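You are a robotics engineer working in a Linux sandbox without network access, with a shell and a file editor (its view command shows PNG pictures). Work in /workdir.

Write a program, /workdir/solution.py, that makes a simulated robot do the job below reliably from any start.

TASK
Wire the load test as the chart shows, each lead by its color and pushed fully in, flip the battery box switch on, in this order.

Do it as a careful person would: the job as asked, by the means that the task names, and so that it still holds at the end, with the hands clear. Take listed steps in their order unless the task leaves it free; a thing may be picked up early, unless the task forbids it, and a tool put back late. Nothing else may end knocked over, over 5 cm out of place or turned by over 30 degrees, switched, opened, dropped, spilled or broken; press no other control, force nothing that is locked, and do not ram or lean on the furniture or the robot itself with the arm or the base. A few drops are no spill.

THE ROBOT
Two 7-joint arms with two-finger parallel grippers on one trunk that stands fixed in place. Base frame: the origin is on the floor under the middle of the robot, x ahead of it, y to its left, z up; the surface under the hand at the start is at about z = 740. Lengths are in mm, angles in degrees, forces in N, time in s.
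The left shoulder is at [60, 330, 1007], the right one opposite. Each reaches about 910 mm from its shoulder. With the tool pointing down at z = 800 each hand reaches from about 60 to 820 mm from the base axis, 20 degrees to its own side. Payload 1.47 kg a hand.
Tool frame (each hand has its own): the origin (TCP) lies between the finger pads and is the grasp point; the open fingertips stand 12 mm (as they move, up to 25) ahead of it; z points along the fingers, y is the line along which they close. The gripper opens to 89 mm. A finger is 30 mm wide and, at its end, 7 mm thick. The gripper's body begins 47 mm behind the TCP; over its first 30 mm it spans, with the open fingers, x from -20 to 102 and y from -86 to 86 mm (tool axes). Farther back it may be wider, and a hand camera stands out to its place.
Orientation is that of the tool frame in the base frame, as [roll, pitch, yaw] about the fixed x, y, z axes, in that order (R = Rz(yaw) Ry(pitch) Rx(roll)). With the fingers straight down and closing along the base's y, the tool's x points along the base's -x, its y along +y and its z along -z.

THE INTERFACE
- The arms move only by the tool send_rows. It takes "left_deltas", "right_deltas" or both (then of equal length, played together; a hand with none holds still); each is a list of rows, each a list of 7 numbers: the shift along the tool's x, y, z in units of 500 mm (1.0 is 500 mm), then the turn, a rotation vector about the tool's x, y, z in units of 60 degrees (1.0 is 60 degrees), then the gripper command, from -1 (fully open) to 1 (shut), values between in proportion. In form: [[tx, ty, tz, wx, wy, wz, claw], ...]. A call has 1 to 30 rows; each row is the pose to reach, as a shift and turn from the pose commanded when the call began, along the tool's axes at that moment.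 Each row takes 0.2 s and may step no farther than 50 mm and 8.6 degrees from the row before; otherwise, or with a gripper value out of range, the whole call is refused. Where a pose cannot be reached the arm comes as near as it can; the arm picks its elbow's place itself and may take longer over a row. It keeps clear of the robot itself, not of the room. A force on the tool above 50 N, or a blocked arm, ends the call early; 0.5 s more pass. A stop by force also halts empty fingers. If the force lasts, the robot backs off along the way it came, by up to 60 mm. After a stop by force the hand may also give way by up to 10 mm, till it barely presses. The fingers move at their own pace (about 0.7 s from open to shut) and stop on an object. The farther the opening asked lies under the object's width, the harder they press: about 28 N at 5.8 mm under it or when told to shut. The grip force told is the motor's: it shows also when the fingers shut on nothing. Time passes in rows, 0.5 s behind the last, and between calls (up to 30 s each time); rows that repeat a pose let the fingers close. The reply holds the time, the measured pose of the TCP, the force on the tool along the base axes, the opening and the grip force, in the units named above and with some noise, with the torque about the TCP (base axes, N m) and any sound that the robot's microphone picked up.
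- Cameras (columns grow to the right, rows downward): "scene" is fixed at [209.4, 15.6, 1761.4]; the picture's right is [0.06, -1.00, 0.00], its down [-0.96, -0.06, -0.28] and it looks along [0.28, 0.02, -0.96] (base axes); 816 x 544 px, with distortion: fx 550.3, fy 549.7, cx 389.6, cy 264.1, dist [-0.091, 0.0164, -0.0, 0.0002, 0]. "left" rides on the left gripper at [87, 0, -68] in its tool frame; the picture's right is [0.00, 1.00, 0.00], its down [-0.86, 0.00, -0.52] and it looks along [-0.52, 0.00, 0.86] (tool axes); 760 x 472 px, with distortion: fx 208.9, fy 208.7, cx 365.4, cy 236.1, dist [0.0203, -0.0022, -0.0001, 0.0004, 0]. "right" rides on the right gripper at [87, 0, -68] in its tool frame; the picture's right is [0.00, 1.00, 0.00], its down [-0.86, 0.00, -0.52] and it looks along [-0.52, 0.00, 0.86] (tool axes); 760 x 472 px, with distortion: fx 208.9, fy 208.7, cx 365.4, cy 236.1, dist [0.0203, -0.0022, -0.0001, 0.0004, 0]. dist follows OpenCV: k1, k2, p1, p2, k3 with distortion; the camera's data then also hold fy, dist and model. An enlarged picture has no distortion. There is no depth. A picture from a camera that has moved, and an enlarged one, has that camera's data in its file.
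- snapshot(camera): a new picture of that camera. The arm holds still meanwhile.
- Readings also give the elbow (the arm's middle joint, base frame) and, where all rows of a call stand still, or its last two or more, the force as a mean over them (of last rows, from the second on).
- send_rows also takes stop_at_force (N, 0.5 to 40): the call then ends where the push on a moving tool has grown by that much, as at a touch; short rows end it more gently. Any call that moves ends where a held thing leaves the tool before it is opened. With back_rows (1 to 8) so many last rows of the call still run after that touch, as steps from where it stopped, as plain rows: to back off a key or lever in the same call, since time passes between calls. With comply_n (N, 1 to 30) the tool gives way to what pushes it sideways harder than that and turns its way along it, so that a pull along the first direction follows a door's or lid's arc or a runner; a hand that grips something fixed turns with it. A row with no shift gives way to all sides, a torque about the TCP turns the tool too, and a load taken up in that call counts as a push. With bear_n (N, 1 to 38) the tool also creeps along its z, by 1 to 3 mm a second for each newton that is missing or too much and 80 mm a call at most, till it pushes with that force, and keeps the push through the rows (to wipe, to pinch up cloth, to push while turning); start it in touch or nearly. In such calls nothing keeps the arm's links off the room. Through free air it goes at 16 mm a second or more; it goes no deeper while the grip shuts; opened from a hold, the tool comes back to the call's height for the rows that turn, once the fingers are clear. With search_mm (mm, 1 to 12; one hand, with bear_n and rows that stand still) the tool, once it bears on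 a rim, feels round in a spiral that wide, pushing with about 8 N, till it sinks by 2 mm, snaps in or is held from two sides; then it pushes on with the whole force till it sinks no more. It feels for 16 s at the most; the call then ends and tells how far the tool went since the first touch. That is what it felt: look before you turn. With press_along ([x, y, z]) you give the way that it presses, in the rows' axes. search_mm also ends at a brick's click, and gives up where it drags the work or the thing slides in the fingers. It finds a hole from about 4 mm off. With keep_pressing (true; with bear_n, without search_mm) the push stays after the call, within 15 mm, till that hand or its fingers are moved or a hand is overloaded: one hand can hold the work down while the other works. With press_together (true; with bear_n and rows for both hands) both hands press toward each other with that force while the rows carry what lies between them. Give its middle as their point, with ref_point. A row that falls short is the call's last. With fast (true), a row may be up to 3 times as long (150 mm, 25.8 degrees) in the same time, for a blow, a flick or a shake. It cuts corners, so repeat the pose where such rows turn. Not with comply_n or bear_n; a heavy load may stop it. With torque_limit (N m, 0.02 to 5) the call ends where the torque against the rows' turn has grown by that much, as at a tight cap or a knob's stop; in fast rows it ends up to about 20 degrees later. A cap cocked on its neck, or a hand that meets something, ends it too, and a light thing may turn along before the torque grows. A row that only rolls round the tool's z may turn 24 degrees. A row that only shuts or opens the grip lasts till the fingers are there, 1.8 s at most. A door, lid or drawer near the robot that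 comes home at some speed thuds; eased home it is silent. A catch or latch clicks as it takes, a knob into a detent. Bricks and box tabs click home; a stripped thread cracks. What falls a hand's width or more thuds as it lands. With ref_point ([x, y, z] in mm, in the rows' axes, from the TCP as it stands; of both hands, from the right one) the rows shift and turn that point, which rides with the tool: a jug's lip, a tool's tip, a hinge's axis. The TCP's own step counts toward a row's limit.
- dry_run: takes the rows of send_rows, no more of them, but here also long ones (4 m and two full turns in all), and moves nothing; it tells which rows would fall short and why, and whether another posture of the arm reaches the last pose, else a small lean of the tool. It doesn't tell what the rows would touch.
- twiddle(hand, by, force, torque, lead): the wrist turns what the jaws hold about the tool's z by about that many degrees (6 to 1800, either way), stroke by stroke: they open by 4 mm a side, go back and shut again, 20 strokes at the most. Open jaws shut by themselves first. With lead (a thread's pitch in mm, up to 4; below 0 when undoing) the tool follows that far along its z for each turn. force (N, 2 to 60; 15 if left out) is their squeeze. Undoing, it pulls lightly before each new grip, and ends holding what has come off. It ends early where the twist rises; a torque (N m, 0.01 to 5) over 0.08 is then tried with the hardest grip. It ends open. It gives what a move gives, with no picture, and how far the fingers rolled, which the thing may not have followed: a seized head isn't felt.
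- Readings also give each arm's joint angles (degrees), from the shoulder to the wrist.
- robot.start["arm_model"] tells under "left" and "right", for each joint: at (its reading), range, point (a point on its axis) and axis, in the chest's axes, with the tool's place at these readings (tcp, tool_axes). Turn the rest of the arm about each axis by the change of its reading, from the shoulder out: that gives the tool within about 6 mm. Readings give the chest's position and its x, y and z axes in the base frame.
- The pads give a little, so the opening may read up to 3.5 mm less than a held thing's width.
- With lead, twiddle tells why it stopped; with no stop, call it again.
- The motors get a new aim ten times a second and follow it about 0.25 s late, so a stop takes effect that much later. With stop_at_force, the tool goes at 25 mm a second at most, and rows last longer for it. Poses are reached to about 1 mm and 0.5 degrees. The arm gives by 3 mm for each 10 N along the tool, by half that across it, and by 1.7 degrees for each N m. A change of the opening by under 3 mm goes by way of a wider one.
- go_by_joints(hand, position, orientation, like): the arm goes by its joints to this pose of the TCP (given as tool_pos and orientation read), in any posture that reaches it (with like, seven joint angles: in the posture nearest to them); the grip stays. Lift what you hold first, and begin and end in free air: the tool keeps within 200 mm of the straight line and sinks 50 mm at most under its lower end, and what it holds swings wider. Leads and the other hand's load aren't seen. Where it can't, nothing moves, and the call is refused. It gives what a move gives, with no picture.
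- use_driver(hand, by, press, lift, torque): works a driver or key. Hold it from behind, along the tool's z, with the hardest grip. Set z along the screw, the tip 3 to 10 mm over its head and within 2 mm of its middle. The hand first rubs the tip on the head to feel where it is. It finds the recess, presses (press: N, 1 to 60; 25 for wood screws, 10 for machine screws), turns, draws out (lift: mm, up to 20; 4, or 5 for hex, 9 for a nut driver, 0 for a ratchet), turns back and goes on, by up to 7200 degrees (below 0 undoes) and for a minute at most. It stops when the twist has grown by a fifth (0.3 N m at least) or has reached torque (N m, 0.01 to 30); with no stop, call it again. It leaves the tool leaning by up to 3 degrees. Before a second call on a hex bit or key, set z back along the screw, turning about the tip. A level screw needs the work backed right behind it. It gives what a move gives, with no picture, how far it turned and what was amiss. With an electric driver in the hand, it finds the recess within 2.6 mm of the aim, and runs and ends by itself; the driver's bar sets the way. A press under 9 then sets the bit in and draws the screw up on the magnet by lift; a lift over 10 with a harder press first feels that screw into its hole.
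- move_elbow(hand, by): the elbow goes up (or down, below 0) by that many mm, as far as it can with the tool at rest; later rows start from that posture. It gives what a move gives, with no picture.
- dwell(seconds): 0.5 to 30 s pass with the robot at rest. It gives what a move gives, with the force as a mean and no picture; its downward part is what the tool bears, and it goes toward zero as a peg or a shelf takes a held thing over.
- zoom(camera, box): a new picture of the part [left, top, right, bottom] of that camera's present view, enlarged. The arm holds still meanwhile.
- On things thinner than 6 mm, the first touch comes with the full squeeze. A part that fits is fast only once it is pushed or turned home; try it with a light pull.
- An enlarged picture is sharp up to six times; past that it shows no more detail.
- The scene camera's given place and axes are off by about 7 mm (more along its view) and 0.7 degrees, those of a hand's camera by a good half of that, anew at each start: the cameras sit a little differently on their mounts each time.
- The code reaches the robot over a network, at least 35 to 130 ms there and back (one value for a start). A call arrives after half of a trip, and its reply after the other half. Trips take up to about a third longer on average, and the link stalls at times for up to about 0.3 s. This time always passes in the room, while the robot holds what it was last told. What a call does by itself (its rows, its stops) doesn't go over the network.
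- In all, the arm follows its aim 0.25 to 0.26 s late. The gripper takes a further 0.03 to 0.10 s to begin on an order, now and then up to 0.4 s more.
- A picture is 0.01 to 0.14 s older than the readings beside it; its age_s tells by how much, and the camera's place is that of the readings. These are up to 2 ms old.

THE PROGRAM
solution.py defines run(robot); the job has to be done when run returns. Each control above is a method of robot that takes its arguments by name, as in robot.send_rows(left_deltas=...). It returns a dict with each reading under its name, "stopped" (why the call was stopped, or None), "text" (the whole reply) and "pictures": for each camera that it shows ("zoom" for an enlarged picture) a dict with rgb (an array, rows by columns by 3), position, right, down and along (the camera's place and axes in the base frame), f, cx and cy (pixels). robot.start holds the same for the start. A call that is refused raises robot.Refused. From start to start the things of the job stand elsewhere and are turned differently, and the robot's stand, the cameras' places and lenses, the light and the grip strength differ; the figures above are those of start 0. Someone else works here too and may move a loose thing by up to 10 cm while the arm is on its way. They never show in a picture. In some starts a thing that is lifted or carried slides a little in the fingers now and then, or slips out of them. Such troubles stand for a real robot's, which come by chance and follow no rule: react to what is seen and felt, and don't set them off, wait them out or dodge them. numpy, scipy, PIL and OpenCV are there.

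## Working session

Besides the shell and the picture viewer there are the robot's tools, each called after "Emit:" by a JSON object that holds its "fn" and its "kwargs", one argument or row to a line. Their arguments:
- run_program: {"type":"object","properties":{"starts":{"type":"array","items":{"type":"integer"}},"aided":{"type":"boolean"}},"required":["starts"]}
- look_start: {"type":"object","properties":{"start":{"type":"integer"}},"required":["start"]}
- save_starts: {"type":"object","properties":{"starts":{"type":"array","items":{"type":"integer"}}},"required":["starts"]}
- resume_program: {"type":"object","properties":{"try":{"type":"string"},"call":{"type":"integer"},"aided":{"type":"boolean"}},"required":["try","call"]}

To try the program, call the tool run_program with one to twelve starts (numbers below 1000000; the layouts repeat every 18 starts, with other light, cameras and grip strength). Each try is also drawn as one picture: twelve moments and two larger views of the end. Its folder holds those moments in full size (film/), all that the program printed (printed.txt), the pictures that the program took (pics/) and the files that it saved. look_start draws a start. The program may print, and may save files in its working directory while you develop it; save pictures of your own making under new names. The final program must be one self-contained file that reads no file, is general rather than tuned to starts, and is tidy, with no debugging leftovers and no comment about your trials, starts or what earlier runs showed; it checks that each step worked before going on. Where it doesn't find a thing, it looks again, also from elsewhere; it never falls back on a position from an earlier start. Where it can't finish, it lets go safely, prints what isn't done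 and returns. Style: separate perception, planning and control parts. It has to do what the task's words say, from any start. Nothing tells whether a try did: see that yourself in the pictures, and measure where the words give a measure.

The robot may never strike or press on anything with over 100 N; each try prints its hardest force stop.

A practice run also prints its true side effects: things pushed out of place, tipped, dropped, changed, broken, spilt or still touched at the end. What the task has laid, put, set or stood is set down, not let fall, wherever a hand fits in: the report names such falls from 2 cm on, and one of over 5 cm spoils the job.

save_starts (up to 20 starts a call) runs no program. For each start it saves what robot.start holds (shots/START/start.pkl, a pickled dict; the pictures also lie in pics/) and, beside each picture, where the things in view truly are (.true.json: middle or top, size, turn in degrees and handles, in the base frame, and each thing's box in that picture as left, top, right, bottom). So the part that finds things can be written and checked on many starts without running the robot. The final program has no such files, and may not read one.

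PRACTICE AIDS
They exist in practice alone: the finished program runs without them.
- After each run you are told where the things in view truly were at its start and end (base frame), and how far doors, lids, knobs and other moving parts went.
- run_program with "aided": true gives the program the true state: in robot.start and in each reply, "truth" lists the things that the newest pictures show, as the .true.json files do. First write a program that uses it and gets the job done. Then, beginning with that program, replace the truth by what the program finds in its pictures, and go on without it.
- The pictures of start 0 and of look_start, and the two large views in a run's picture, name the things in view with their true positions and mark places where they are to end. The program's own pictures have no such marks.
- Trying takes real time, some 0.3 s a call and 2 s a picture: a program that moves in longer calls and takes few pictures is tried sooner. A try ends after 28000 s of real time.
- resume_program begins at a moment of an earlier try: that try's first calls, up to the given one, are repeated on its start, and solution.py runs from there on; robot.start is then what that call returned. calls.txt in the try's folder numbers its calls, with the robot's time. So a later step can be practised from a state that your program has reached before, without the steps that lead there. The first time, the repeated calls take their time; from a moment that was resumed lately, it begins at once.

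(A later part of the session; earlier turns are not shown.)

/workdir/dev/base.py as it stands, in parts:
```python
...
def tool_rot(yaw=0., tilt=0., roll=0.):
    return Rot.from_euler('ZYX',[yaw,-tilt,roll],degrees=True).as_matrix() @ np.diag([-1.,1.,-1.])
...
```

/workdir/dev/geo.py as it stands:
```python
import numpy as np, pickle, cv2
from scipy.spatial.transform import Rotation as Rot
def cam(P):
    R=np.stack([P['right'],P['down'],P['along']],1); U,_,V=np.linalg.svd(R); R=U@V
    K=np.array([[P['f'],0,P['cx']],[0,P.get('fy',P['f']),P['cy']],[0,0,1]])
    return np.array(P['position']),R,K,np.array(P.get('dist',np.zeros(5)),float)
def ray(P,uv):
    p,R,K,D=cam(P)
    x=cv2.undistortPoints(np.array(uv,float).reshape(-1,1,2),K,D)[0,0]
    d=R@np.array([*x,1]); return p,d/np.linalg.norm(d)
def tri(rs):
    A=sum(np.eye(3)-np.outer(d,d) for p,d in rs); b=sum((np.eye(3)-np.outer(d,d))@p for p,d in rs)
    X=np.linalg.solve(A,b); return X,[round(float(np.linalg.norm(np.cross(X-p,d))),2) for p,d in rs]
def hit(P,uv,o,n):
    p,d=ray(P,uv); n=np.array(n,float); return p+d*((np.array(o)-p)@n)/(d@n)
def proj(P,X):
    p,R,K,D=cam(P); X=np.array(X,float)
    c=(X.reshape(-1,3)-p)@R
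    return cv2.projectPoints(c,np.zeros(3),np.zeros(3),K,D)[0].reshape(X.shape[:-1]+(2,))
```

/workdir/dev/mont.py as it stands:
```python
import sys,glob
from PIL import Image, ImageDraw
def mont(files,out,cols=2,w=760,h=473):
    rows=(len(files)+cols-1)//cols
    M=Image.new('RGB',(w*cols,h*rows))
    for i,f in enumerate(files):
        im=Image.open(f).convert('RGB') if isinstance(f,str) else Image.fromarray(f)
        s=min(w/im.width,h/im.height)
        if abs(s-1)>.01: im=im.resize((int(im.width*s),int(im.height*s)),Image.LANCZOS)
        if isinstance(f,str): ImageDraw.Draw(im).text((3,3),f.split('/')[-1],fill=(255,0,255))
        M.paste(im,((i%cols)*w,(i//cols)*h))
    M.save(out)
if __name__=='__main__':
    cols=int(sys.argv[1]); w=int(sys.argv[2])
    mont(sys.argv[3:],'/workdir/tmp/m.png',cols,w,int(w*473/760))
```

View /workdir/tmp/m.png

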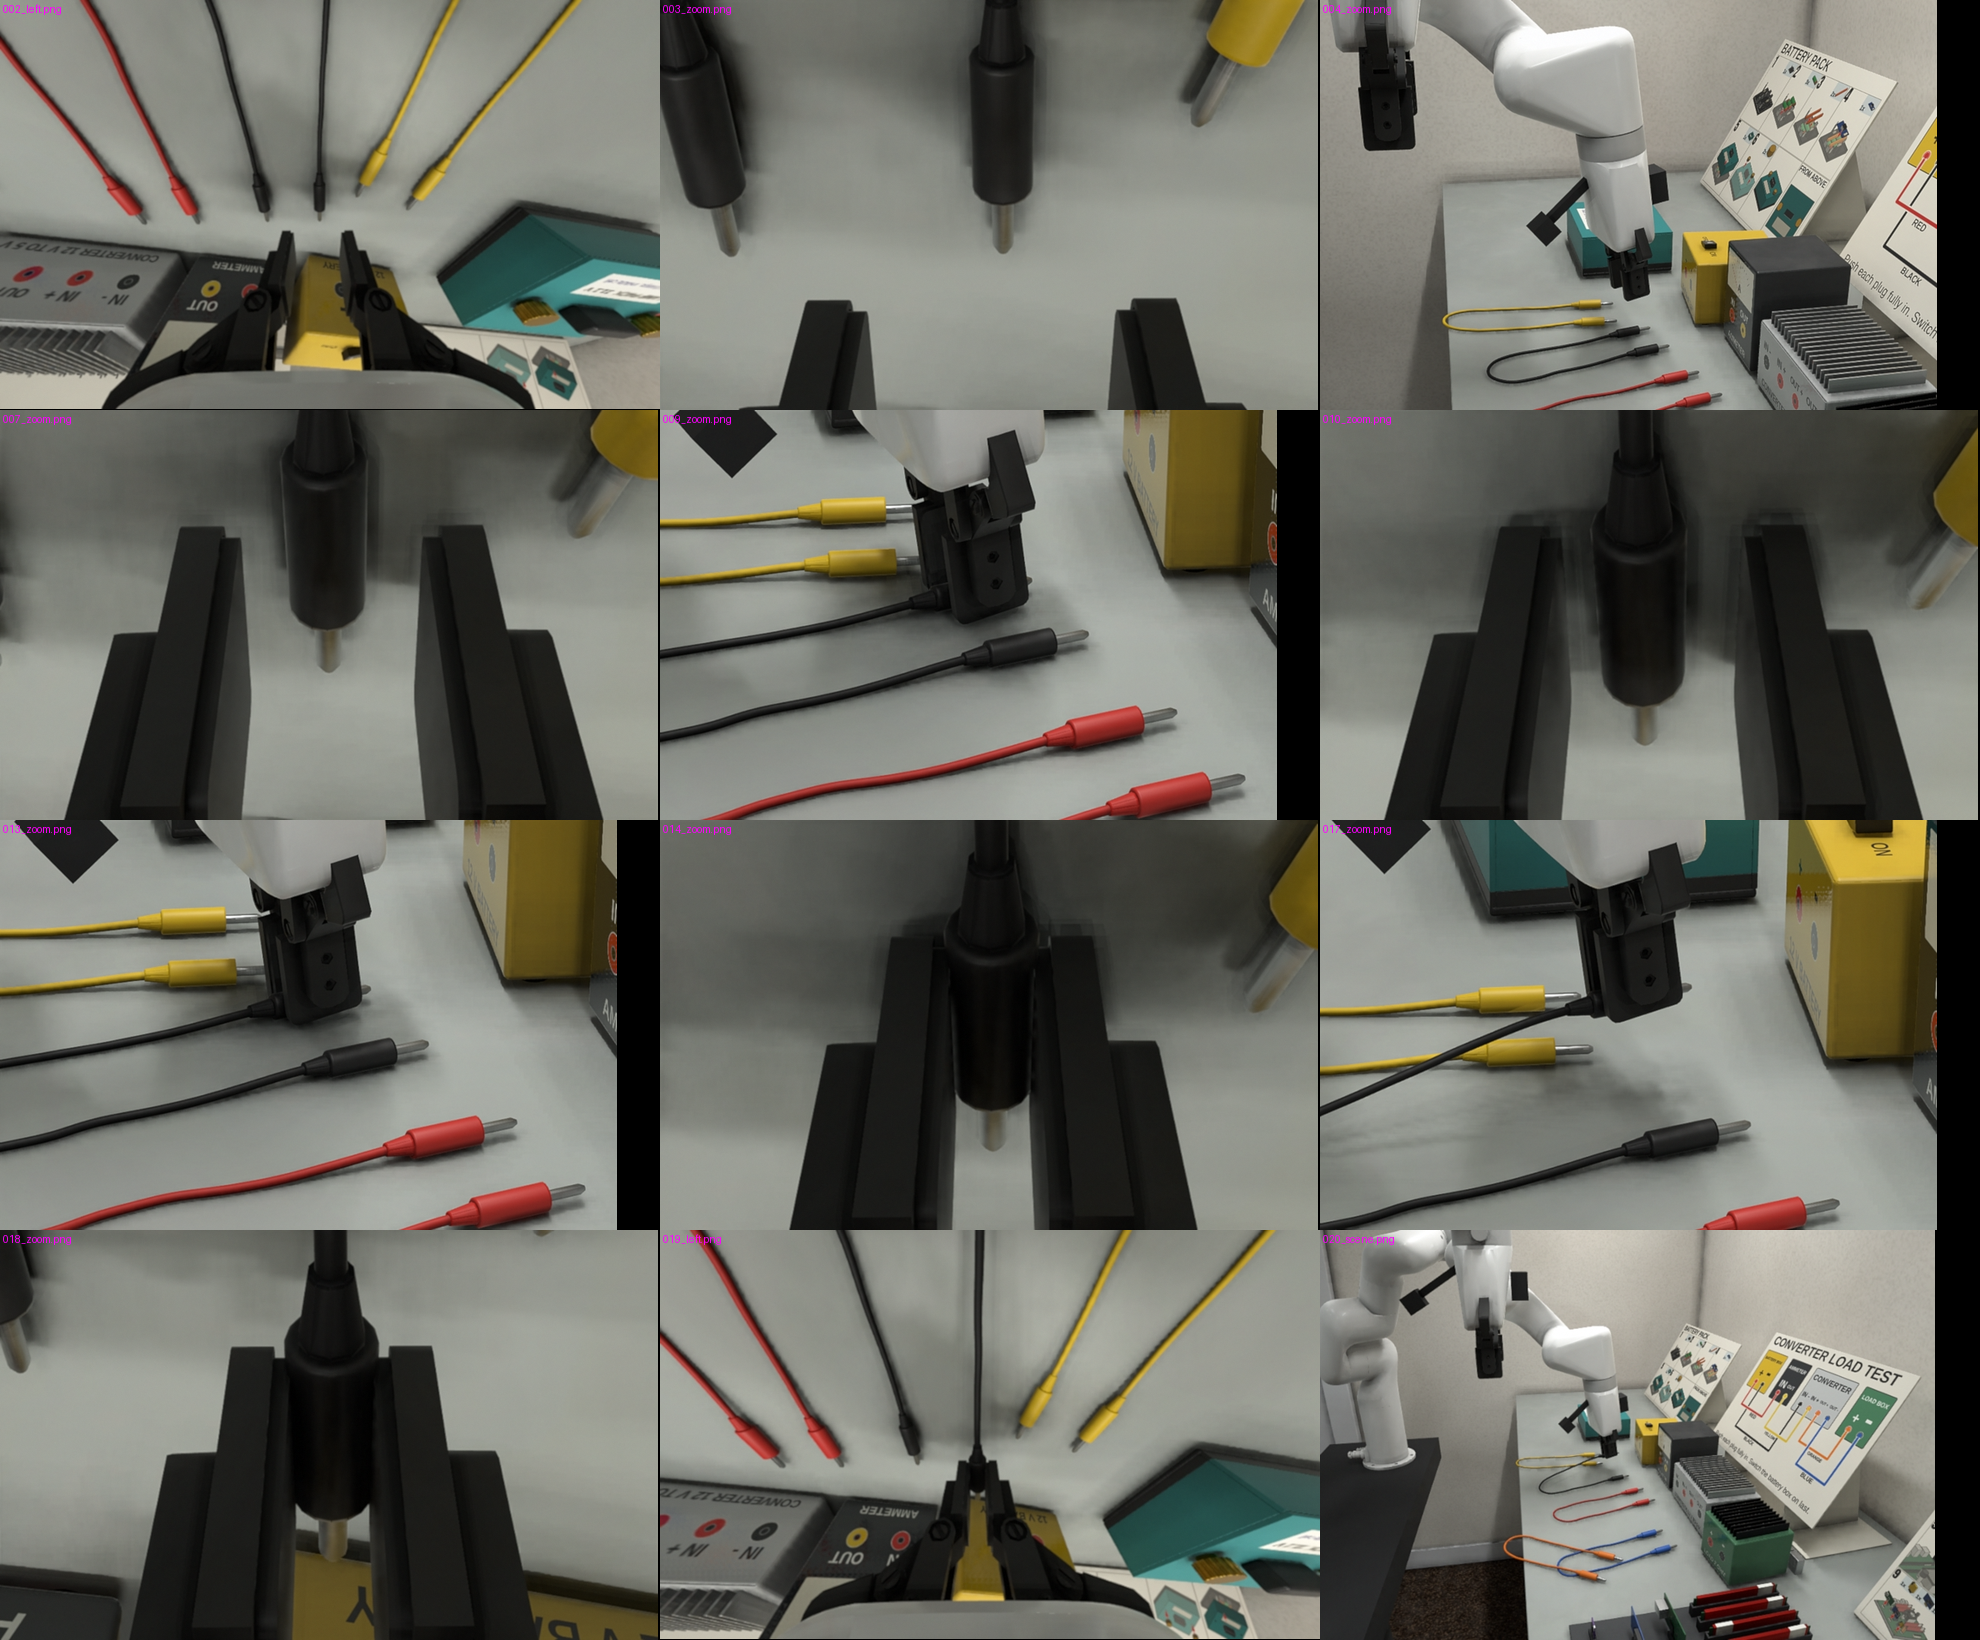

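```bash
cd /workdir; cat > tmp/k.py <<'EOF'
import sys; sys.path.insert(0,'dev')
from geo import *
from base import tool_rot
np.set_printoptions(precision=1,suppress=True,linewidth=200)
class Arm:
    def __init__(s,m):
        s.q0=np.radians(m['at']); s.lim=np.radians(m['range']); s.pt=np.array(m['point'])+[0,0,1007]; s.ax=np.array(m['axis']); s.ax/=np.linalg.norm(s.ax,axis=1)[:,None]
        s.tcp=np.array(m['tcp'])+[0,0,1007]; s.R=np.array(m['tool_axes']).T
    def fk(s,q):
        R=np.eye(3); t=np.zeros(3); P=[];A=[]
        for i in range(7):
            P.append(R@s.pt[i]+t); A.append(R@s.ax[i])
            r=cv2.Rodrigues(s.ax[i]*(q[i]-s.q0[i]))[0]
            t=t+R@(s.pt[i]-r@s.pt[i]); R=R@r
        return R@s.tcp+t,R@s.R,np.array(P),np.array(A)
    def step(s,q,p,R,it=4):
        for _ in range(it):
            x,r,P,A=s.fk(q)
            J=np.vstack([np.cross(A,x-P).T/1000,A.T*.3]); e=np.r_[(p-x)/1000,.3*Rot.from_matrix(R@r.T).as_rotvec()]
            q=np.clip(q+J.T@np.linalg.solve(J@J.T+1e-5*np.eye(6),e),s.lim[:,0],s.lim[:,1])
        return q
    def line(s,q,p,R,n=20):
        x,r,_,_=s.fk(q); w=Rot.from_matrix(r.T@R).as_rotvec()
        for k in range(1,n+1): q=s.step(q,x+(p-x)*k/n,r@Rot.from_rotvec(w*k/n).as_matrix())
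        return q
if __name__=='__main__':
  for st,run in ((0,'002_start0'),(9,'003_start9')):
    S=pickle.load(open(f'shots/{st}/start.pkl','rb')); a=Arm(S['arm_model']['left']); q=a.q0
    prev=None
    for l in pickle.load(open(f'runs/{run}/log.pkl','rb')):
        r=l['last']
        if r['t']==prev: continue
        prev=r['t']
        p=np.array(r['left_tool_pos']); R=Rot.from_euler('xyz',r['left_orientation'],degrees=True).as_matrix()
        q1=a.line(q,p,R); q=np.radians(r['left_joint angles'])
        print(np.degrees(q1),np.degrees(q),a.fk(q)[0]-p)
  for h,sg in (('left',1),('right',-1)):
    a=Arm(S['arm_model'][h])
    for p in ([400,250,950],[400,350,770],[700,250,800],[700,0,800],[400,-50,770],[600,-150,800]):
        q=a.line(np.radians([-40,45,80,110,-45,70,-130]),np.array(p)*[1,sg,1],tool_rot(0,8)); print(h,p,np.degrees(q),a.fk(q)[2][3],a.fk(q)[0])
EOF
python3 tmp/k.py
```

```text
[ 114.1  -28.9 -103.8  137.6  -60.2   33.3 -127.6] [ 113.7  -29.7 -103.4  137.5  -60.9   33.9 -127.2] [-0.1  0.4 -0.2]
[ 140.6  -32.6 -111.8  129.1  -63.4   39.3 -110.3] [ 140.6  -32.7 -111.8  129.1  -63.3   39.3 -110.5] [ 0.2 -0.2  0.1]
[ 168.8  -41.8 -118.4  111.5  -63.4   51.4  -99.7] [ 168.5  -42.2 -117.9  111.5  -63.9   51.8  -99.4] [ 0.2  0.5 -0.1]
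[ 175.   -61.7 -108.6   95.2  -77.4   69.4  -94.1] [175.4 -82.7 -89.3  94.5 -97.4  89.2 -93.5] [ 0.5 -0.  -0.1]
[ 131.8  -85.8  -73.9  129.6  -76.7   99.2 -100.6] [ 131.8  -85.9  -73.9  129.6  -76.8   99.3 -100.5] [-0. -0. -0.]
[ 132.   -85.8  -74.   129.4  -76.7   99.4 -100.5] [ 131.9  -85.8  -74.   129.4  -76.6   99.4 -100.5] [-0.1  0.4 -0.3]
[  53.5   29.2  -38.4  112.5   21.8   39.  -164.5] [  52.5   28.8  -37.2  112.5   20.8   38.7 -163.9] [ 0.2 -0.3  0.2]
[  49.5   33.6  -33.5  113.3   25.    33.2 -166.8] [  48.8   33.3  -32.7  113.3   24.1   33.  -166.2] [ 0.2 -0.4  0.4]
[  47.6   35.   -31.5  112.9   25.3   31.7 -167.1] [  44.5   34.   -28.2  113.2   21.6   30.9 -164.6] [ 0.2  0.9 -0.3]
[  44.5   34.   -28.3  112.8   21.4   31.7 -164.6] [  44.5   34.   -28.3  112.7   21.3   31.8 -164.4] [0.4 0.1 0.5]
[  46.7   29.5  -31.   113.3   18.5   35.1 -162.7] [  46.1   29.3  -30.4  113.3   17.8   35.1 -162.3] [0.3 0.5 0.3]
left [400, 250, 950] [ -98.7   54.6  125.3  144.8  -49.4   73.6 -125.8] [  68.8  555.1 1201.6] [400. 250. 950.]
left [400, 350, 770] [-102.1   41.8   86.6  155.2  -75.7   40.5 -131.6] [  69.8  534.3 1223.3] [400. 350. 770.]
left [700, 250, 800] [ -35.2   59.7   60.7   87.5  -60.8   60.1 -140.7] [ 303.7  445.8 1132.7] [700. 250. 800.]
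left [700, 0, 800] [   2.8   69.8   55.4   56.8  -59.4   69.9 -129.9] [ 342.8  273.  1080.4] [700.   0. 800.]
left [400, -50, 770] [ -8.3  45.4  62.6 119.3 -64.7  51.  -86.8] [ 289.8  316.2 1195.7] [400. -50. 770.]
left [600, -150, 800] [  20.1   70.7   54.2   52.5  -59.4   72.6 -116.5] [ 314.6  191.5 1074.7] [ 600. -150.  800.]
right [400, 250, 950] [ -98.7   54.5  125.3  144.7  -49.4   73.6 -125.8] [  68.8 -555.  1201.6] [ 400. -250.  950.]
right [400, 350, 770] [-102.1   41.8   86.6  155.2  -75.7   40.5 -131.6] [  69.8 -534.3 1223.2] [ 400. -350.  770.]
right [700, 250, 800] [ -35.2   59.7   60.7   87.5  -60.8   60.1 -140.7] [ 303.8 -445.8 1132.7] [ 700. -250.  800.]
right [700, 0, 800] [   2.8   69.8   55.4   56.8  -59.4   69.9 -129.8] [ 342.8 -273.  1080.3] [700.  -0. 800.]
right [400, -50, 770] [ -8.2  45.4  62.6 119.3 -64.7  51.  -86.8] [ 289.9 -316.2 1195.6] [400.  50. 770.]
right [600, -150, 800] [  20.1   70.7   54.2   52.5  -59.3   72.6 -116.4] [ 314.7 -191.5 1074.7] [600. 150. 800.]
```

Emit:
{"fn": "save_starts", "kwargs": {
  "starts": [18,19,21,36,39,1805,1807,54009,54014,900011]
}}

```text
shots/18: start.pkl, pics/000_scene.true.json, pics/000_right.true.json, pics/000_left.true.json
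shots/19: start.pkl, pics/000_scene.true.json, pics/000_right.true.json, pics/000_left.true.json
shots/21: start.pkl, pics/000_scene.true.json, pics/000_right.true.json, pics/000_left.true.json
shots/36: start.pkl, pics/000_scene.true.json, pics/000_right.true.json, pics/000_left.true.json
shots/39: start.pkl, pics/000_scene.true.json, pics/000_right.true.json, pics/000_left.true.json
shots/1805: start.pkl, pics/000_scene.true.json, pics/000_right.true.json, pics/000_left.true.json
shots/1807: start.pkl, pics/000_scene.true.json, pics/000_right.true.json, pics/000_left.true.json
shots/54009: start.pkl, pics/000_scene.true.json, pics/000_right.true.json, pics/000_left.true.json
shots/54014: start.pkl, pics/000_scene.true.json, pics/000_right.true.json, pics/000_left.true.json
shots/900011: start.pkl, pics/000_scene.true.json, pics/000_right.true.json, pics/000_left.true.json
```

```bash
cd /workdir; python3 -c "
import json,pickle,numpy as np
for s in [0,18,36,3,21,39,1805,1807,54009,900011]:
    d=pickle.load(open(f'shots/{s}/start.pkl','rb'))
    T={}
    for c in ['scene','left','right']:
        for t in json.load(open(f'shots/{s}/pics/000_{c}.true.json'))['things']:
            T[(t['name'],tuple(t['centre']))]=t
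    P=d['pictures']
    print(s,s%18,'L',d['left_tool_pos'],'R',d['right_tool_pos'],'chest',d['chest position'],'cam',P['scene']['position'],P['scene']['f'],P['left']['f'],P['left']['cx'],P['left']['dist'])
    print('    ',' '.join(f\"{k[0][:3]}({k[1][0]:.0f},{k[1][1]:.0f},{k[1][2]:.0f},{t['yaw']:.0f})\" for k,t in sorted(T.items()) if 'plug' in k[0]))
    print('    ',[(t['name'],t['centre'],t.get('axis'),t.get('handles')) for k,t in T.items() if 'plug' not in k[0] and 'lead' not in k[0]])
"; python3 dev/mont.py 3 640 shots/{18,19,21,36,39,1805,1807,54009,54014,900011,16,17}/pics/000_right.png
```

```text
0 0 L [397.2, 237.4, 1083.3] R [364.0, -144.9, 1112.3] chest [-0.0, 0.1, 1007.0] cam [ 209.4   15.6 1761.4] 550.3 208.9 365.4 [ 0.0203 -0.0022 -0.0001  0.0004  0.    ]
     bla(492,119,745,73) bla(507,169,745,73) blu(469,-104,745,66) blu(490,-56,745,66) ora(552,-174,745,96) ora(557,-226,745,96) red(495,0,745,64) red(519,46,745,64) yel(541,248,745,90) yel(541,300,745,90)
     [('battery box switch', [624.0, 231.0, 827.0], [1.0, -0.06, 0.0], [[623.0, 223.0, 833.0]])]
18 0 L [323.6, 220.2, 1140.1] R [379.7, -95.4, 1096.8] chest [-0.0, 0.1, 1007.1] cam [ 327.9 -753.  1205.8] 575.4 208.9 365.4 [ 0.0203 -0.0022 -0.0001  0.0004  0.    ]
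     bla(492,119,745,73) bla(507,169,745,73) blu(469,-104,745,66) blu(490,-56,745,66) ora(552,-174,745,96) ora(557,-226,745,96) red(495,-1,745,64) red(519,46,745,64) yel(541,248,745,90) yel(541,300,745,90)
     [('battery box switch', [624.0, 231.0, 827.0], [1.0, -0.06, 0.0], [[623.0, 223.0, 833.0]])]
36 0 L [349.4, 177.1, 1129.5] R [368.1, -133.9, 1152.8] chest [0.1, -0.1, 1007.1] cam [ 287.2 -677.7 1364.9] 542.0 208.9 365.4 [ 0.0203 -0.0022 -0.0001  0.0004  0.    ]
     bla(492,119,745,73) bla(507,169,745,73) blu(469,-104,745,66) blu(490,-56,745,66) ora(552,-174,745,96) ora(557,-226,745,96) red(495,-1,745,64) red(519,46,745,64) yel(541,248,745,90) yel(541,300,745,90)
     [('battery box switch', [624.0, 231.0, 827.0], [1.0, -0.06, 0.0], [[623.0, 223.0, 833.0]])]
3 3 L [350.3, 174.9, 1152.3] R [378.0, -102.5, 1129.5] chest [-0.0, -0.0, 1006.7] cam [ 137.2 -711.  1263.3] 606.6 208.9 365.4 [ 0.0203 -0.0022 -0.0001  0.0004  0.    ]
     bla(410,89,745,89) bla(411,141,745,89) blu(354,-102,745,69) blu(373,-54,745,69) ora(349,-210,745,60) ora(375,-165,745,60) red(436,15,745,100) red(445,-35,745,99) yel(381,279,745,121) yel(408,234,745,121)
     [('battery box switch', [508.0, 234.0, 827.0], [0.98, 0.2, 0.0], [[510.0, 226.0, 833.0]])]
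21 3 L [373.1, 273.7, 1119.2] R [379.4, -96.8, 1089.2] chest [-0.2, -0.0, 1007.1] cam [  83.6 -732.9 1130.3] 650.5 208.9 365.4 [ 0.0203 -0.0022 -0.0001  0.0004  0.    ]
     bla(410,89,745,89) bla(411,141,745,89) blu(354,-102,745,69) blu(373,-54,745,69) ora(349,-210,745,60) ora(375,-165,745,60) red(436,15,745,100) red(445,-35,745,99) yel(381,279,745,121) yel(408,234,745,121)
     [('battery box switch', [508.0, 234.0, 827.0], [0.98, 0.2, 0.0], [[510.0, 226.0, 833.0]])]
39 3 L [387.4, 253.0, 1127.1] R [380.9, -90.6, 1127.0] chest [0.2, 0.2, 1007.0] cam [ 117.6 -594.  1456.4] 663.5 208.9 365.4 [ 0.0203 -0.0022 -0.0001  0.0004  0.    ]
     bla(410,89,745,89) bla(411,141,745,89) blu(354,-102,745,69) blu(373,-54,745,69) ora(349,-210,745,60) ora(375,-165,745,60) red(436,16,745,100) red(445,-35,745,99) yel(381,279,745,121) yel(408,234,745,121)
     [('battery box switch', [508.0, 234.0, 827.0], [0.98, 0.2, 0.0], [[510.0, 226.0, 833.0]])]
1805 5 L [341.8, 311.6, 1168.1] R [320.2, 10.6, 1183.1] chest [0.1, 0.1, 1006.8] cam [ 213.  -658.8 1221.3] 566.2 208.9 365.4 [ 0.0203 -0.0022 -0.0001  0.0004  0.    ]
     bla(428,234,746,93) bla(447,191,745,101) blu(414,-23,745,73) blu(430,26,745,73) ora(439,-79,745,103) ora(451,-129,745,103) red(496,124,745,115) red(518,76,745,115) yel(428,335,745,122) yel(450,289,745,121)
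     [('battery box switch', [571.0, 323.0, 827.0], [1.0, 0.01, 0.0], [[571.0, 315.0, 833.0]])]
1807 7 L [326.2, 216.7, 1157.1] R [390.5, -25.3, 1181.0] chest [-0.2, 0.0, 1007.2] cam [ 223.6 -634.8 1413. ] 562.9 208.9 365.4 [ 0.0203 -0.0022 -0.0001  0.0004  0.    ]
     bla(386,139,745,63) bla(410,185,745,63) blu(385,-36,745,112) blu(404,-84,745,112) ora(422,-158,745,98) ora(430,-209,745,98) red(419,29,745,69) red(438,77,745,69) yel(382,262,745,81) yel(390,313,745,81)
     [('battery box switch', [499.0, 279.0, 827.0], [0.99, 0.14, 0.0], [[500.0, 271.0, 833.0]])]
54009 9 L [398.5, 235.1, 1103.9] R [369.1, -131.1, 1123.6] chest [-0.0, -0.1, 1007.0] cam [ 395.6  710.  1398.8] 611.4 208.9 365.4 [ 0.0203 -0.0022 -0.0001  0.0004  0.    ]
     bla(601,171,745,102) bla(612,120,745,102) blu(620,-109,745,101) blu(630,-160,745,101) ora(491,-205,746,57) ora(529,-160,746,59) red(629,53,745,102) red(639,2,745,102) yel(564,205,745,85) yel(569,257,745,85)
     [('battery box switch', [715.0, 231.0, 827.0], [0.99, -0.11, 0.0], [[714.0, 223.0, 833.0]])]
900011 11 L [335.4, 202.3, 1122.7] R [460.5, -46.4, 1118.5] chest [0.1, -0.1, 1007.2] cam [ 223.4 -725.1 1201. ] 652.5 208.9 365.4 [ 0.0203 -0.0022 -0.0001  0.0004  0.    ]
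     bla(565,156,745,70) bla(572,201,745,73) blu(544,-96,745,87) blu(548,-44,745,87) ora(434,-127,745,62) ora(441,-159,745,66) red(526,21,745,84) red(532,72,745,84) yel(555,263,745,96) yel(555,307,745,92)
     [('battery box switch', [662.0, 286.0, 827.0], [0.99, 0.17, 0.0], [[664.0, 278.0, 833.0]])]
```

View /workdir/tmp/m.png

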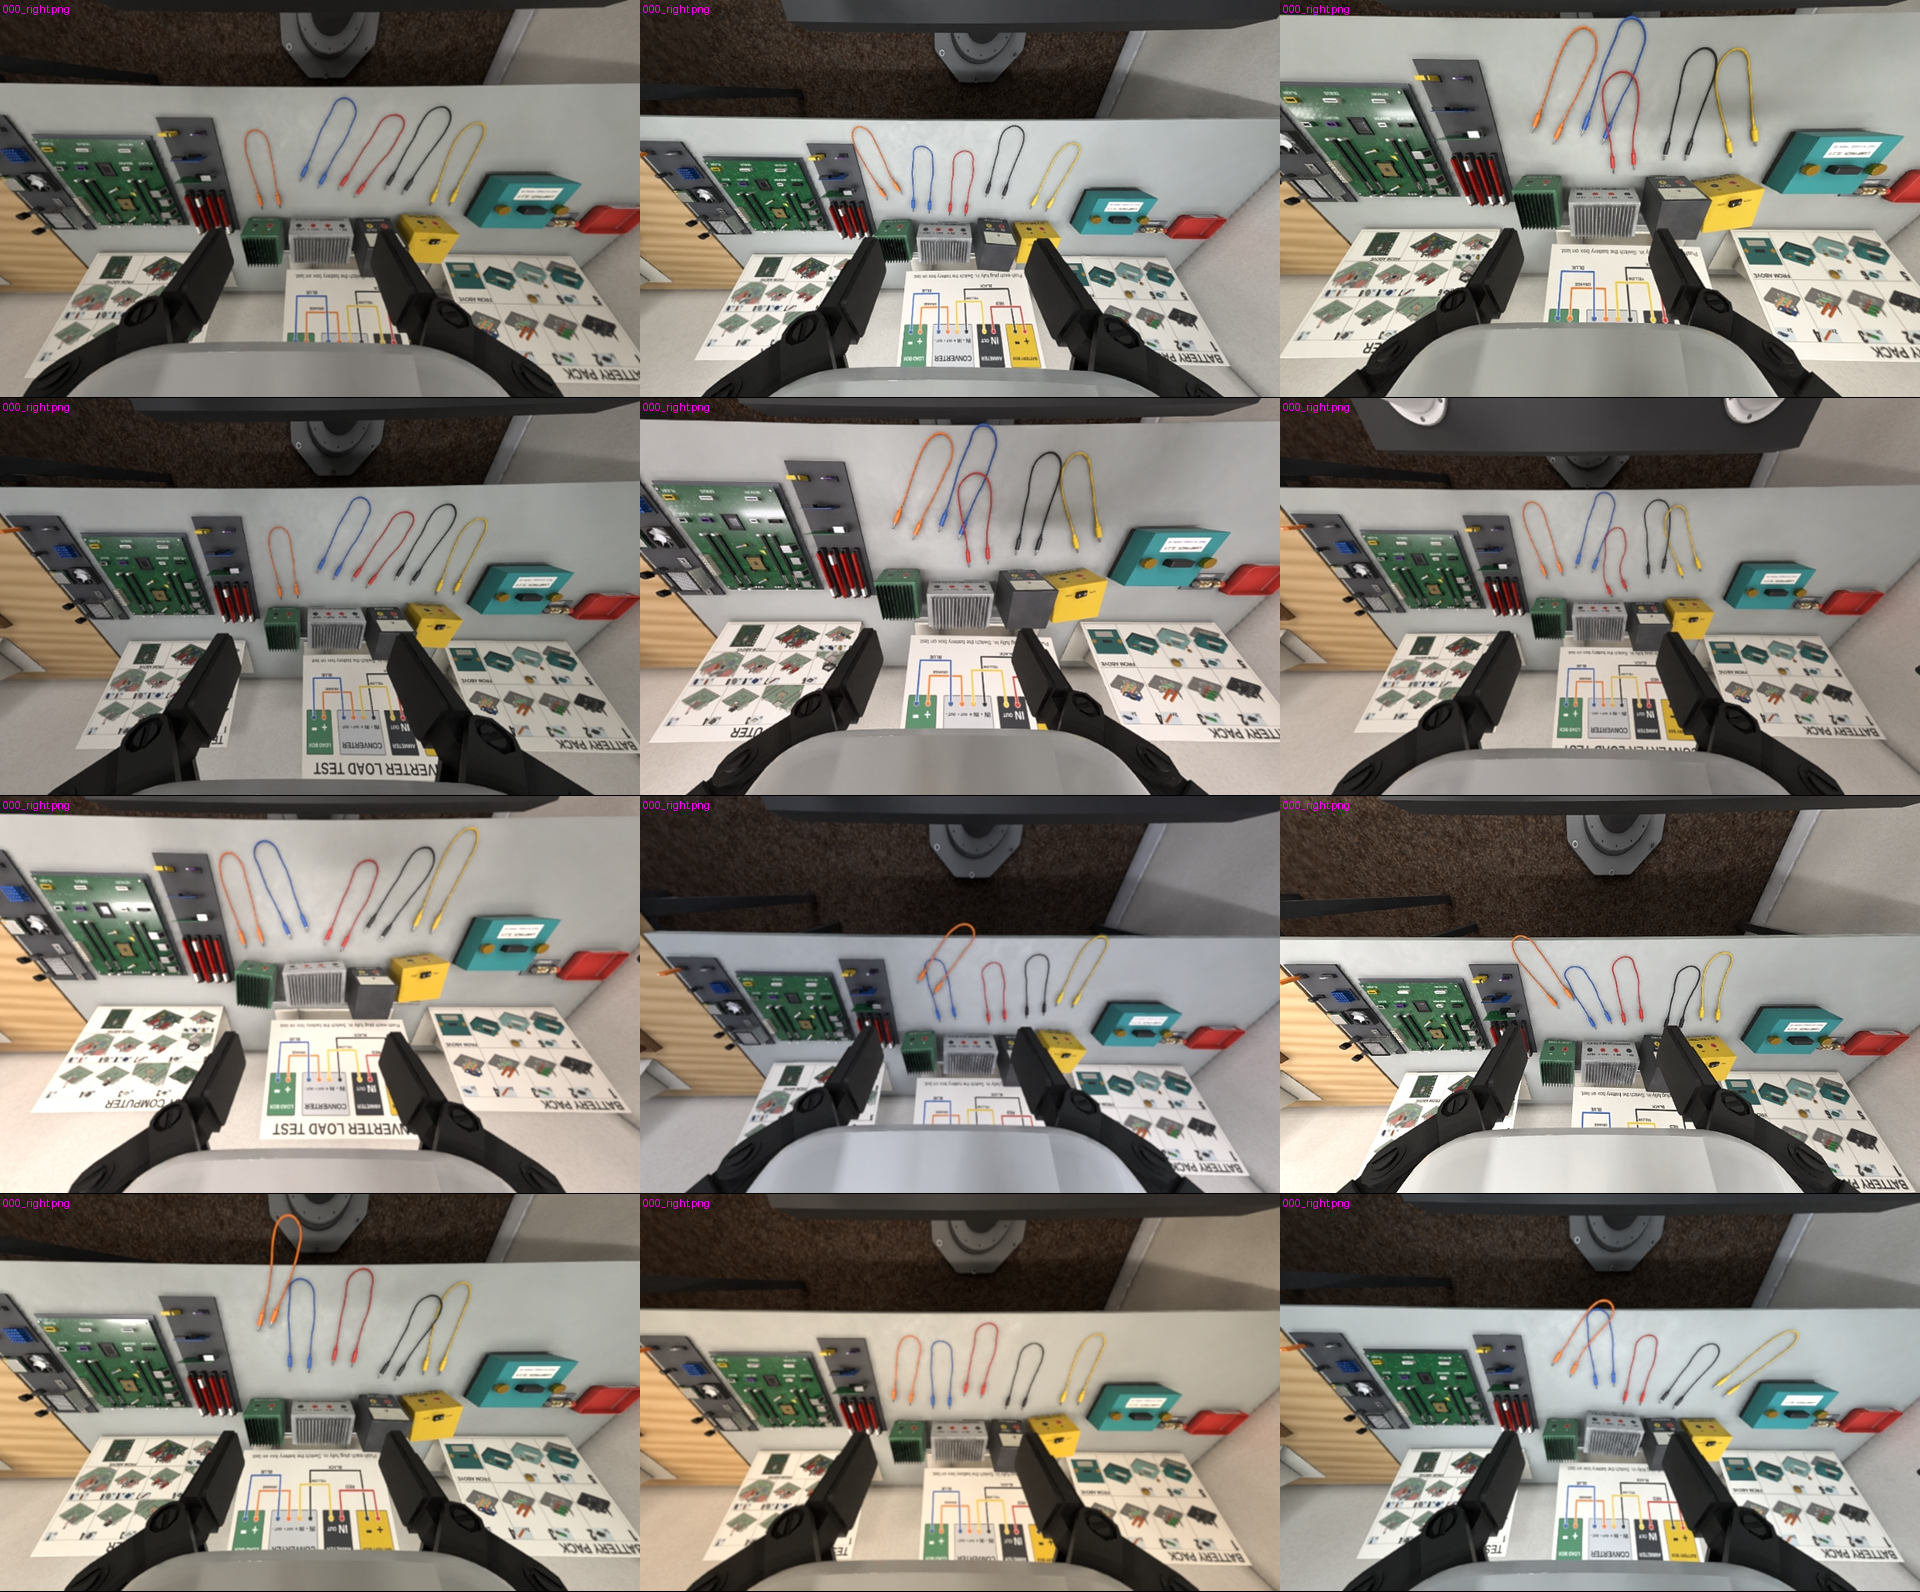

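```bash
cd /workdir; cat > tmp/a.py <<'EOF'
import sys,os; sys.path.insert(0,'dev')
from geo import *
np.set_printoptions(precision=1,suppress=True)
for s in sorted(map(int,os.listdir('shots'))):
    d=pickle.load(open(f'shots/{s}/start.pkl','rb')); out=[]
    for h in ('left','right'):
        p,R,K,D=cam(d['pictures'][h]); T=Rot.from_euler('xyz',d[h+'_orientation'],degrees=True).as_matrix()
        out+=[T.T@(p-d[h+'_tool_pos']),Rot.from_matrix(T.T@R).as_euler('zxy',degrees=True),d['pictures'][h]['f']]
    print(s,*out)
EOF
python3 tmp/a.py
```

```text
0 [ 86.1  -0.7 -66.7] [ 90.   -0.  -31.2] 208.9 [ 86.5   1.3 -67.2] [ 90.   -0.  -31.1] 208.9
1 [ 86.9   0.6 -66.8] [ 89.9  -0.  -31.2] 208.9 [ 86.8  -0.8 -67.1] [ 90.    0.  -31.2] 208.9
2 [ 86.3  -0.7 -66.9] [ 89.9  -0.  -31.1] 208.9 [ 86.6   1.1 -66.9] [ 89.9  -0.  -31.1] 208.9
3 [ 86.6  -0.7 -67. ] [ 90.   -0.  -31.2] 208.9 [ 86.    0.7 -67.1] [ 90.    0.  -31.3] 208.9
4 [ 87.1   0.  -66.8] [ 90.    0.  -31.1] 208.9 [ 85.8  -0.2 -67.2] [ 90.    0.  -31.1] 208.9
5 [ 87.    0.8 -66.9] [ 90.    0.  -31.1] 208.9 [ 86.5  -1.  -67.1] [ 90.    0.  -31.2] 208.9
6 [ 87.4  -0.3 -66.9] [ 90.   -0.  -31.1] 208.9 [ 85.3  -0.2 -67.1] [ 90.   -0.1 -31.2] 208.9
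7 [ 85.9  -0.4 -66.5] [ 90.1   0.1 -31.2] 208.9 [ 86.8   1.2 -67.1] [ 90.1   0.1 -31.2] 208.9
8 [ 85.6  -0.6 -66.6] [ 89.9  -0.1 -31.2] 208.9 [ 87.    1.4 -66.9] [ 90.   -0.1 -31.2] 208.9
9 [ 86.6   1.  -66.5] [ 89.9   0.1 -31.1] 208.9 [ 87.4  -1.  -67.3] [ 89.9   0.1 -31.1] 208.9
10 [ 87.2  -0.5 -66.9] [ 90.    0.  -31.1] 208.9 [ 85.7   0.  -67. ] [ 90.    0.1 -31.2] 208.9
11 [ 86.2   0.6 -66.9] [ 90.   -0.1 -31.2] 208.9 [ 87.5  -0.6 -67.6] [ 89.9  -0.1 -31.2] 208.9
12 [ 86.6   0.6 -67.1] [ 90.   -0.  -31.2] 208.9 [ 87.   -0.9 -67.2] [ 90.   -0.  -31.2] 208.9
13 [ 86.3  -0.3 -66.5] [ 90.1  -0.  -31.1] 208.9 [ 87.2   0.7 -66.8] [ 90.    0.  -31.1] 208.9
14 [ 86.4   0.9 -66.7] [ 90.1   0.1 -31.1] 208.9 [ 87.1  -1.1 -67. ] [ 90.1   0.  -31.1] 208.9
15 [ 85.6   0.  -66.6] [ 89.9  -0.1 -31.1] 208.9 [ 87.3   0.5 -67.1] [ 90.   -0.1 -31.1] 208.9
16 [ 86.9   0.6 -66.8] [ 90.    0.1 -31.2] 208.9 [ 86.6  -0.7 -67.5] [ 89.9   0.  -31.2] 208.9
17 [ 86.8   0.7 -66.8] [ 90.    0.  -31.1] 208.9 [ 86.7  -1.2 -67.3] [ 89.9  -0.  -31.1] 208.9
18 [ 86.8  -0.7 -66.5] [ 89.9   0.  -31.1] 208.9 [ 85.4   0.9 -67.1] [ 89.9   0.  -31.1] 208.9
19 [ 85.6  -0.1 -66.8] [ 89.9  -0.  -31.1] 208.9 [ 87.6   0.9 -67.2] [ 89.9  -0.  -31.1] 208.9
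21 [ 86.6  -0.8 -67.1] [ 89.9  -0.  -31.1] 208.9 [ 85.8   0.7 -67.1] [ 89.9   0.  -31.1] 208.9
36 [ 86.    0.2 -67.1] [ 90.   -0.1 -31.1] 208.9 [ 87.4   0.  -67.2] [ 90.   -0.  -31.1] 208.9
39 [ 86.3   0.5 -67.2] [ 90.   -0.1 -31.1] 208.9 [ 87.3  -0.9 -67.4] [ 90.   -0.1 -31.1] 208.9
1805 [ 87.    0.3 -66.6] [ 89.9   0.  -31.2] 208.9 [ 86.4  -1.2 -67. ] [ 90.    0.  -31.2] 208.9
1807 [ 87.   -0.4 -67.2] [ 89.9  -0.  -31.1] 208.9 [ 85.8   0.  -67.4] [ 89.9  -0.1 -31.2] 208.9
54009 [ 87.2   0.3 -66.7] [ 89.9  -0.  -31.2] 208.9 [ 86.1  -1.1 -66.9] [ 90.    0.  -31.2] 208.9
54014 [ 87.1   0.1 -66.8] [ 90.   -0.  -31.2] 208.9 [ 85.4  -0.2 -67.1] [ 90.   -0.  -31.3] 208.9
900011 [ 86.5   0.7 -66.7] [ 90.    0.  -31.1] 208.9 [ 87.6  -0.7 -66.8] [ 90.    0.  -31.1] 208.9
```

```bash
cd /workdir; cat > tmp/a.py <<'EOF'
import sys,os; sys.path.insert(0,'dev')
from geo import *
np.set_printoptions(precision=2,suppress=True)
for run in ('002_start0','003_start9'):
  for l in pickle.load(open(f'runs/{run}/log.pkl','rb')):
    h=l['cam']; d=l['last']
    if h=='scene': continue
    p,R,K,D=cam(l['pic']); T=Rot.from_euler('xyz',d[h+'_orientation'],degrees=True).as_matrix()
    print(h,d[h+'_tool_pos'],T.T@(p-d[h+'_tool_pos']),Rot.from_matrix(T.T@R).as_euler('zxy',degrees=True))
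EOF
python3 tmp/a.py
```

```text
left [513.4, 235.0, 821.6] [ 86.52  -0.69 -66.51] [ 90.02  -0.07 -31.2 ]
left [513.4, 235.0, 821.6] [ 86.66  -0.5  -66.44] [ 90.01  -0.07 -31.24]
left [508.3, 109.5, 817.8] [ 86.3   -0.42 -66.74] [ 90.03   0.1  -31.14]
left [508.3, 109.5, 817.8] [ 86.49  -0.43 -66.79] [ 90.05   0.14 -31.14]
left [494.9, -36.1, 823.8] [ 86.12  -0.49 -66.58] [ 89.98  -0.05 -31.24]
left [494.9, -36.1, 823.8] [ 86.15  -0.39 -66.49] [ 89.98  -0.05 -31.25]
left [493.0, -121.3, 818.1] [ 85.82  -0.48 -66.53] [ 89.98  -0.13 -31.2 ]
left [493.0, -121.3, 818.1] [ 85.79  -0.48 -66.63] [ 89.99  -0.14 -31.25]
left [417.5, 113.6, 871.5] [ 85.88  -0.77 -66.5 ] [ 90.    -0.11 -31.09]
left [417.5, 113.6, 871.5] [ 86.06  -1.08 -66.4 ] [ 90.06  -0.13 -31.06]
right [377.9, -236.0, 950.7] [ 86.     0.71 -66.68] [ 90.01   0.02 -31.16]
right [377.9, -236.0, 950.7] [ 86.     0.71 -66.68] [ 90.01   0.01 -31.16]
left [597.3, 168.2, 824.1] [ 86.4    1.12 -66.61] [ 89.95   0.14 -31.04]
left [597.3, 168.2, 824.1] [ 86.5    1.14 -66.62] [ 89.95   0.14 -31.04]
left [598.0, 171.2, 780.2] [ 86.5    1.07 -66.66] [ 90.02   0.09 -31.09]
left [599.6, 172.1, 767.3] [ 86.6    0.87 -66.26] [ 90.02   0.06 -31.09]
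left [599.6, 172.3, 768.2] [ 86.1    0.46 -66.64] [ 89.96   0.02 -31.05]
left [598.8, 172.1, 804.1] [ 86.39   0.98 -66.64] [ 89.97   0.06 -31.09]
left [598.8, 172.1, 804.1] [ 86.39   0.98 -66.64] [ 89.97   0.05 -31.09]
```

```bash
cd /workdir; df -h . | tail -1; mkdir -p src; cat > tmp/a.py <<'EOF'
import sys,os; sys.path.insert(0,'dev')
from geo import *
from mont import mont
np.set_printoptions(precision=1,suppress=True,linewidth=200)
L=pickle.load(open('runs/002_start0/log.pkl','rb')); P=[l['pic'] for l in L]
out=[]
for i,uvs in ((1,[(463,178),(314,179)]),(3,[(436,214),(296,216)]),(5,[(533,210),(399,212)])):
    a,b=[hit(P[i],uv,[0,0,781],[0,0,1]) for uv in uvs]; e=(b-a); print(np.linalg.norm(e)); s=np.linalg.norm(e)/40; e/=np.linalg.norm(e)
    u,v=np.meshgrid(np.arange(-40,80,.15),np.arange(45,-45,-.15))
    X=a+s*(u[...,None]*e+v[...,None]*np.array([0,0,1.]))
    m=proj(P[i],X).astype(np.float32); out.append(cv2.remap(P[i]['rgb'],m,None,cv2.INTER_CUBIC))
    for c in (a,b):
        r,t=np.meshgrid(np.arange(0,10.1,.25),np.arange(0,6.28,.1))
        X=c+s*((r*np.cos(t))[...,None]*e+(r*np.sin(t))[...,None]*np.array([0,0,1.]))
        print(cv2.remap(P[i]['rgb'],proj(P[i],X).astype(np.float32),None,cv2.INTER_CUBIC)[...,2].mean(0).astype(int))
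mont(out,'tmp/m.png',3,600,450)
EOF
python3 tmp/a.py
```

```text
/dev/vda        252G  1.6G   80G   2% /
39.98775713521496
[ 45  45  45  45  46  46  45  45  50  67  93 109 104  86  66  55  51  51  50  50  50  50  50  50  50  50  49  49  49  49  56  83 120 140 128  95  66  52  46  45  44]
[ 45  45  45  45  45  45  45  46  53  69  90 104 100  81  62  49  45  45  45  45  45  45  45  45  45  45  45  45  45  45  54  83 118 135 122  93  69  56  51  49  49]
39.71430493375447
[ 46  44  43  42  42  42  42  45  53  71  91 104 103  89  71  58  52  50  50  50  50  50  50  50  50  50  50  51  51  52  57  78 114 143 144 115  80  60  55  55  55]
[ 23  21  18  18  20  23  24  26  36  57  81  94  91  78  62  50  42  39  39  40  41  42  43  43  44  44  45  45  47  52  65  88 118 137 129  97  66  53  52  53  53]
40.00485358426904
[ 45  45  44  44  44  44  44  44  49  69  97 115 110  87  60  47  44  44  44  45  44  44  44  44  43  43  44  43  43  42  48  76 119 148 156 149 143 141 142 142 141]
[ 47  46  46  46  45  45  45  44  51  71  97 111 106  86  66  54  51  51  50  50  50  50  50  50  50  50  50  50  51  55  70  98 130 150 153 148 144 143 143 143 143]
```

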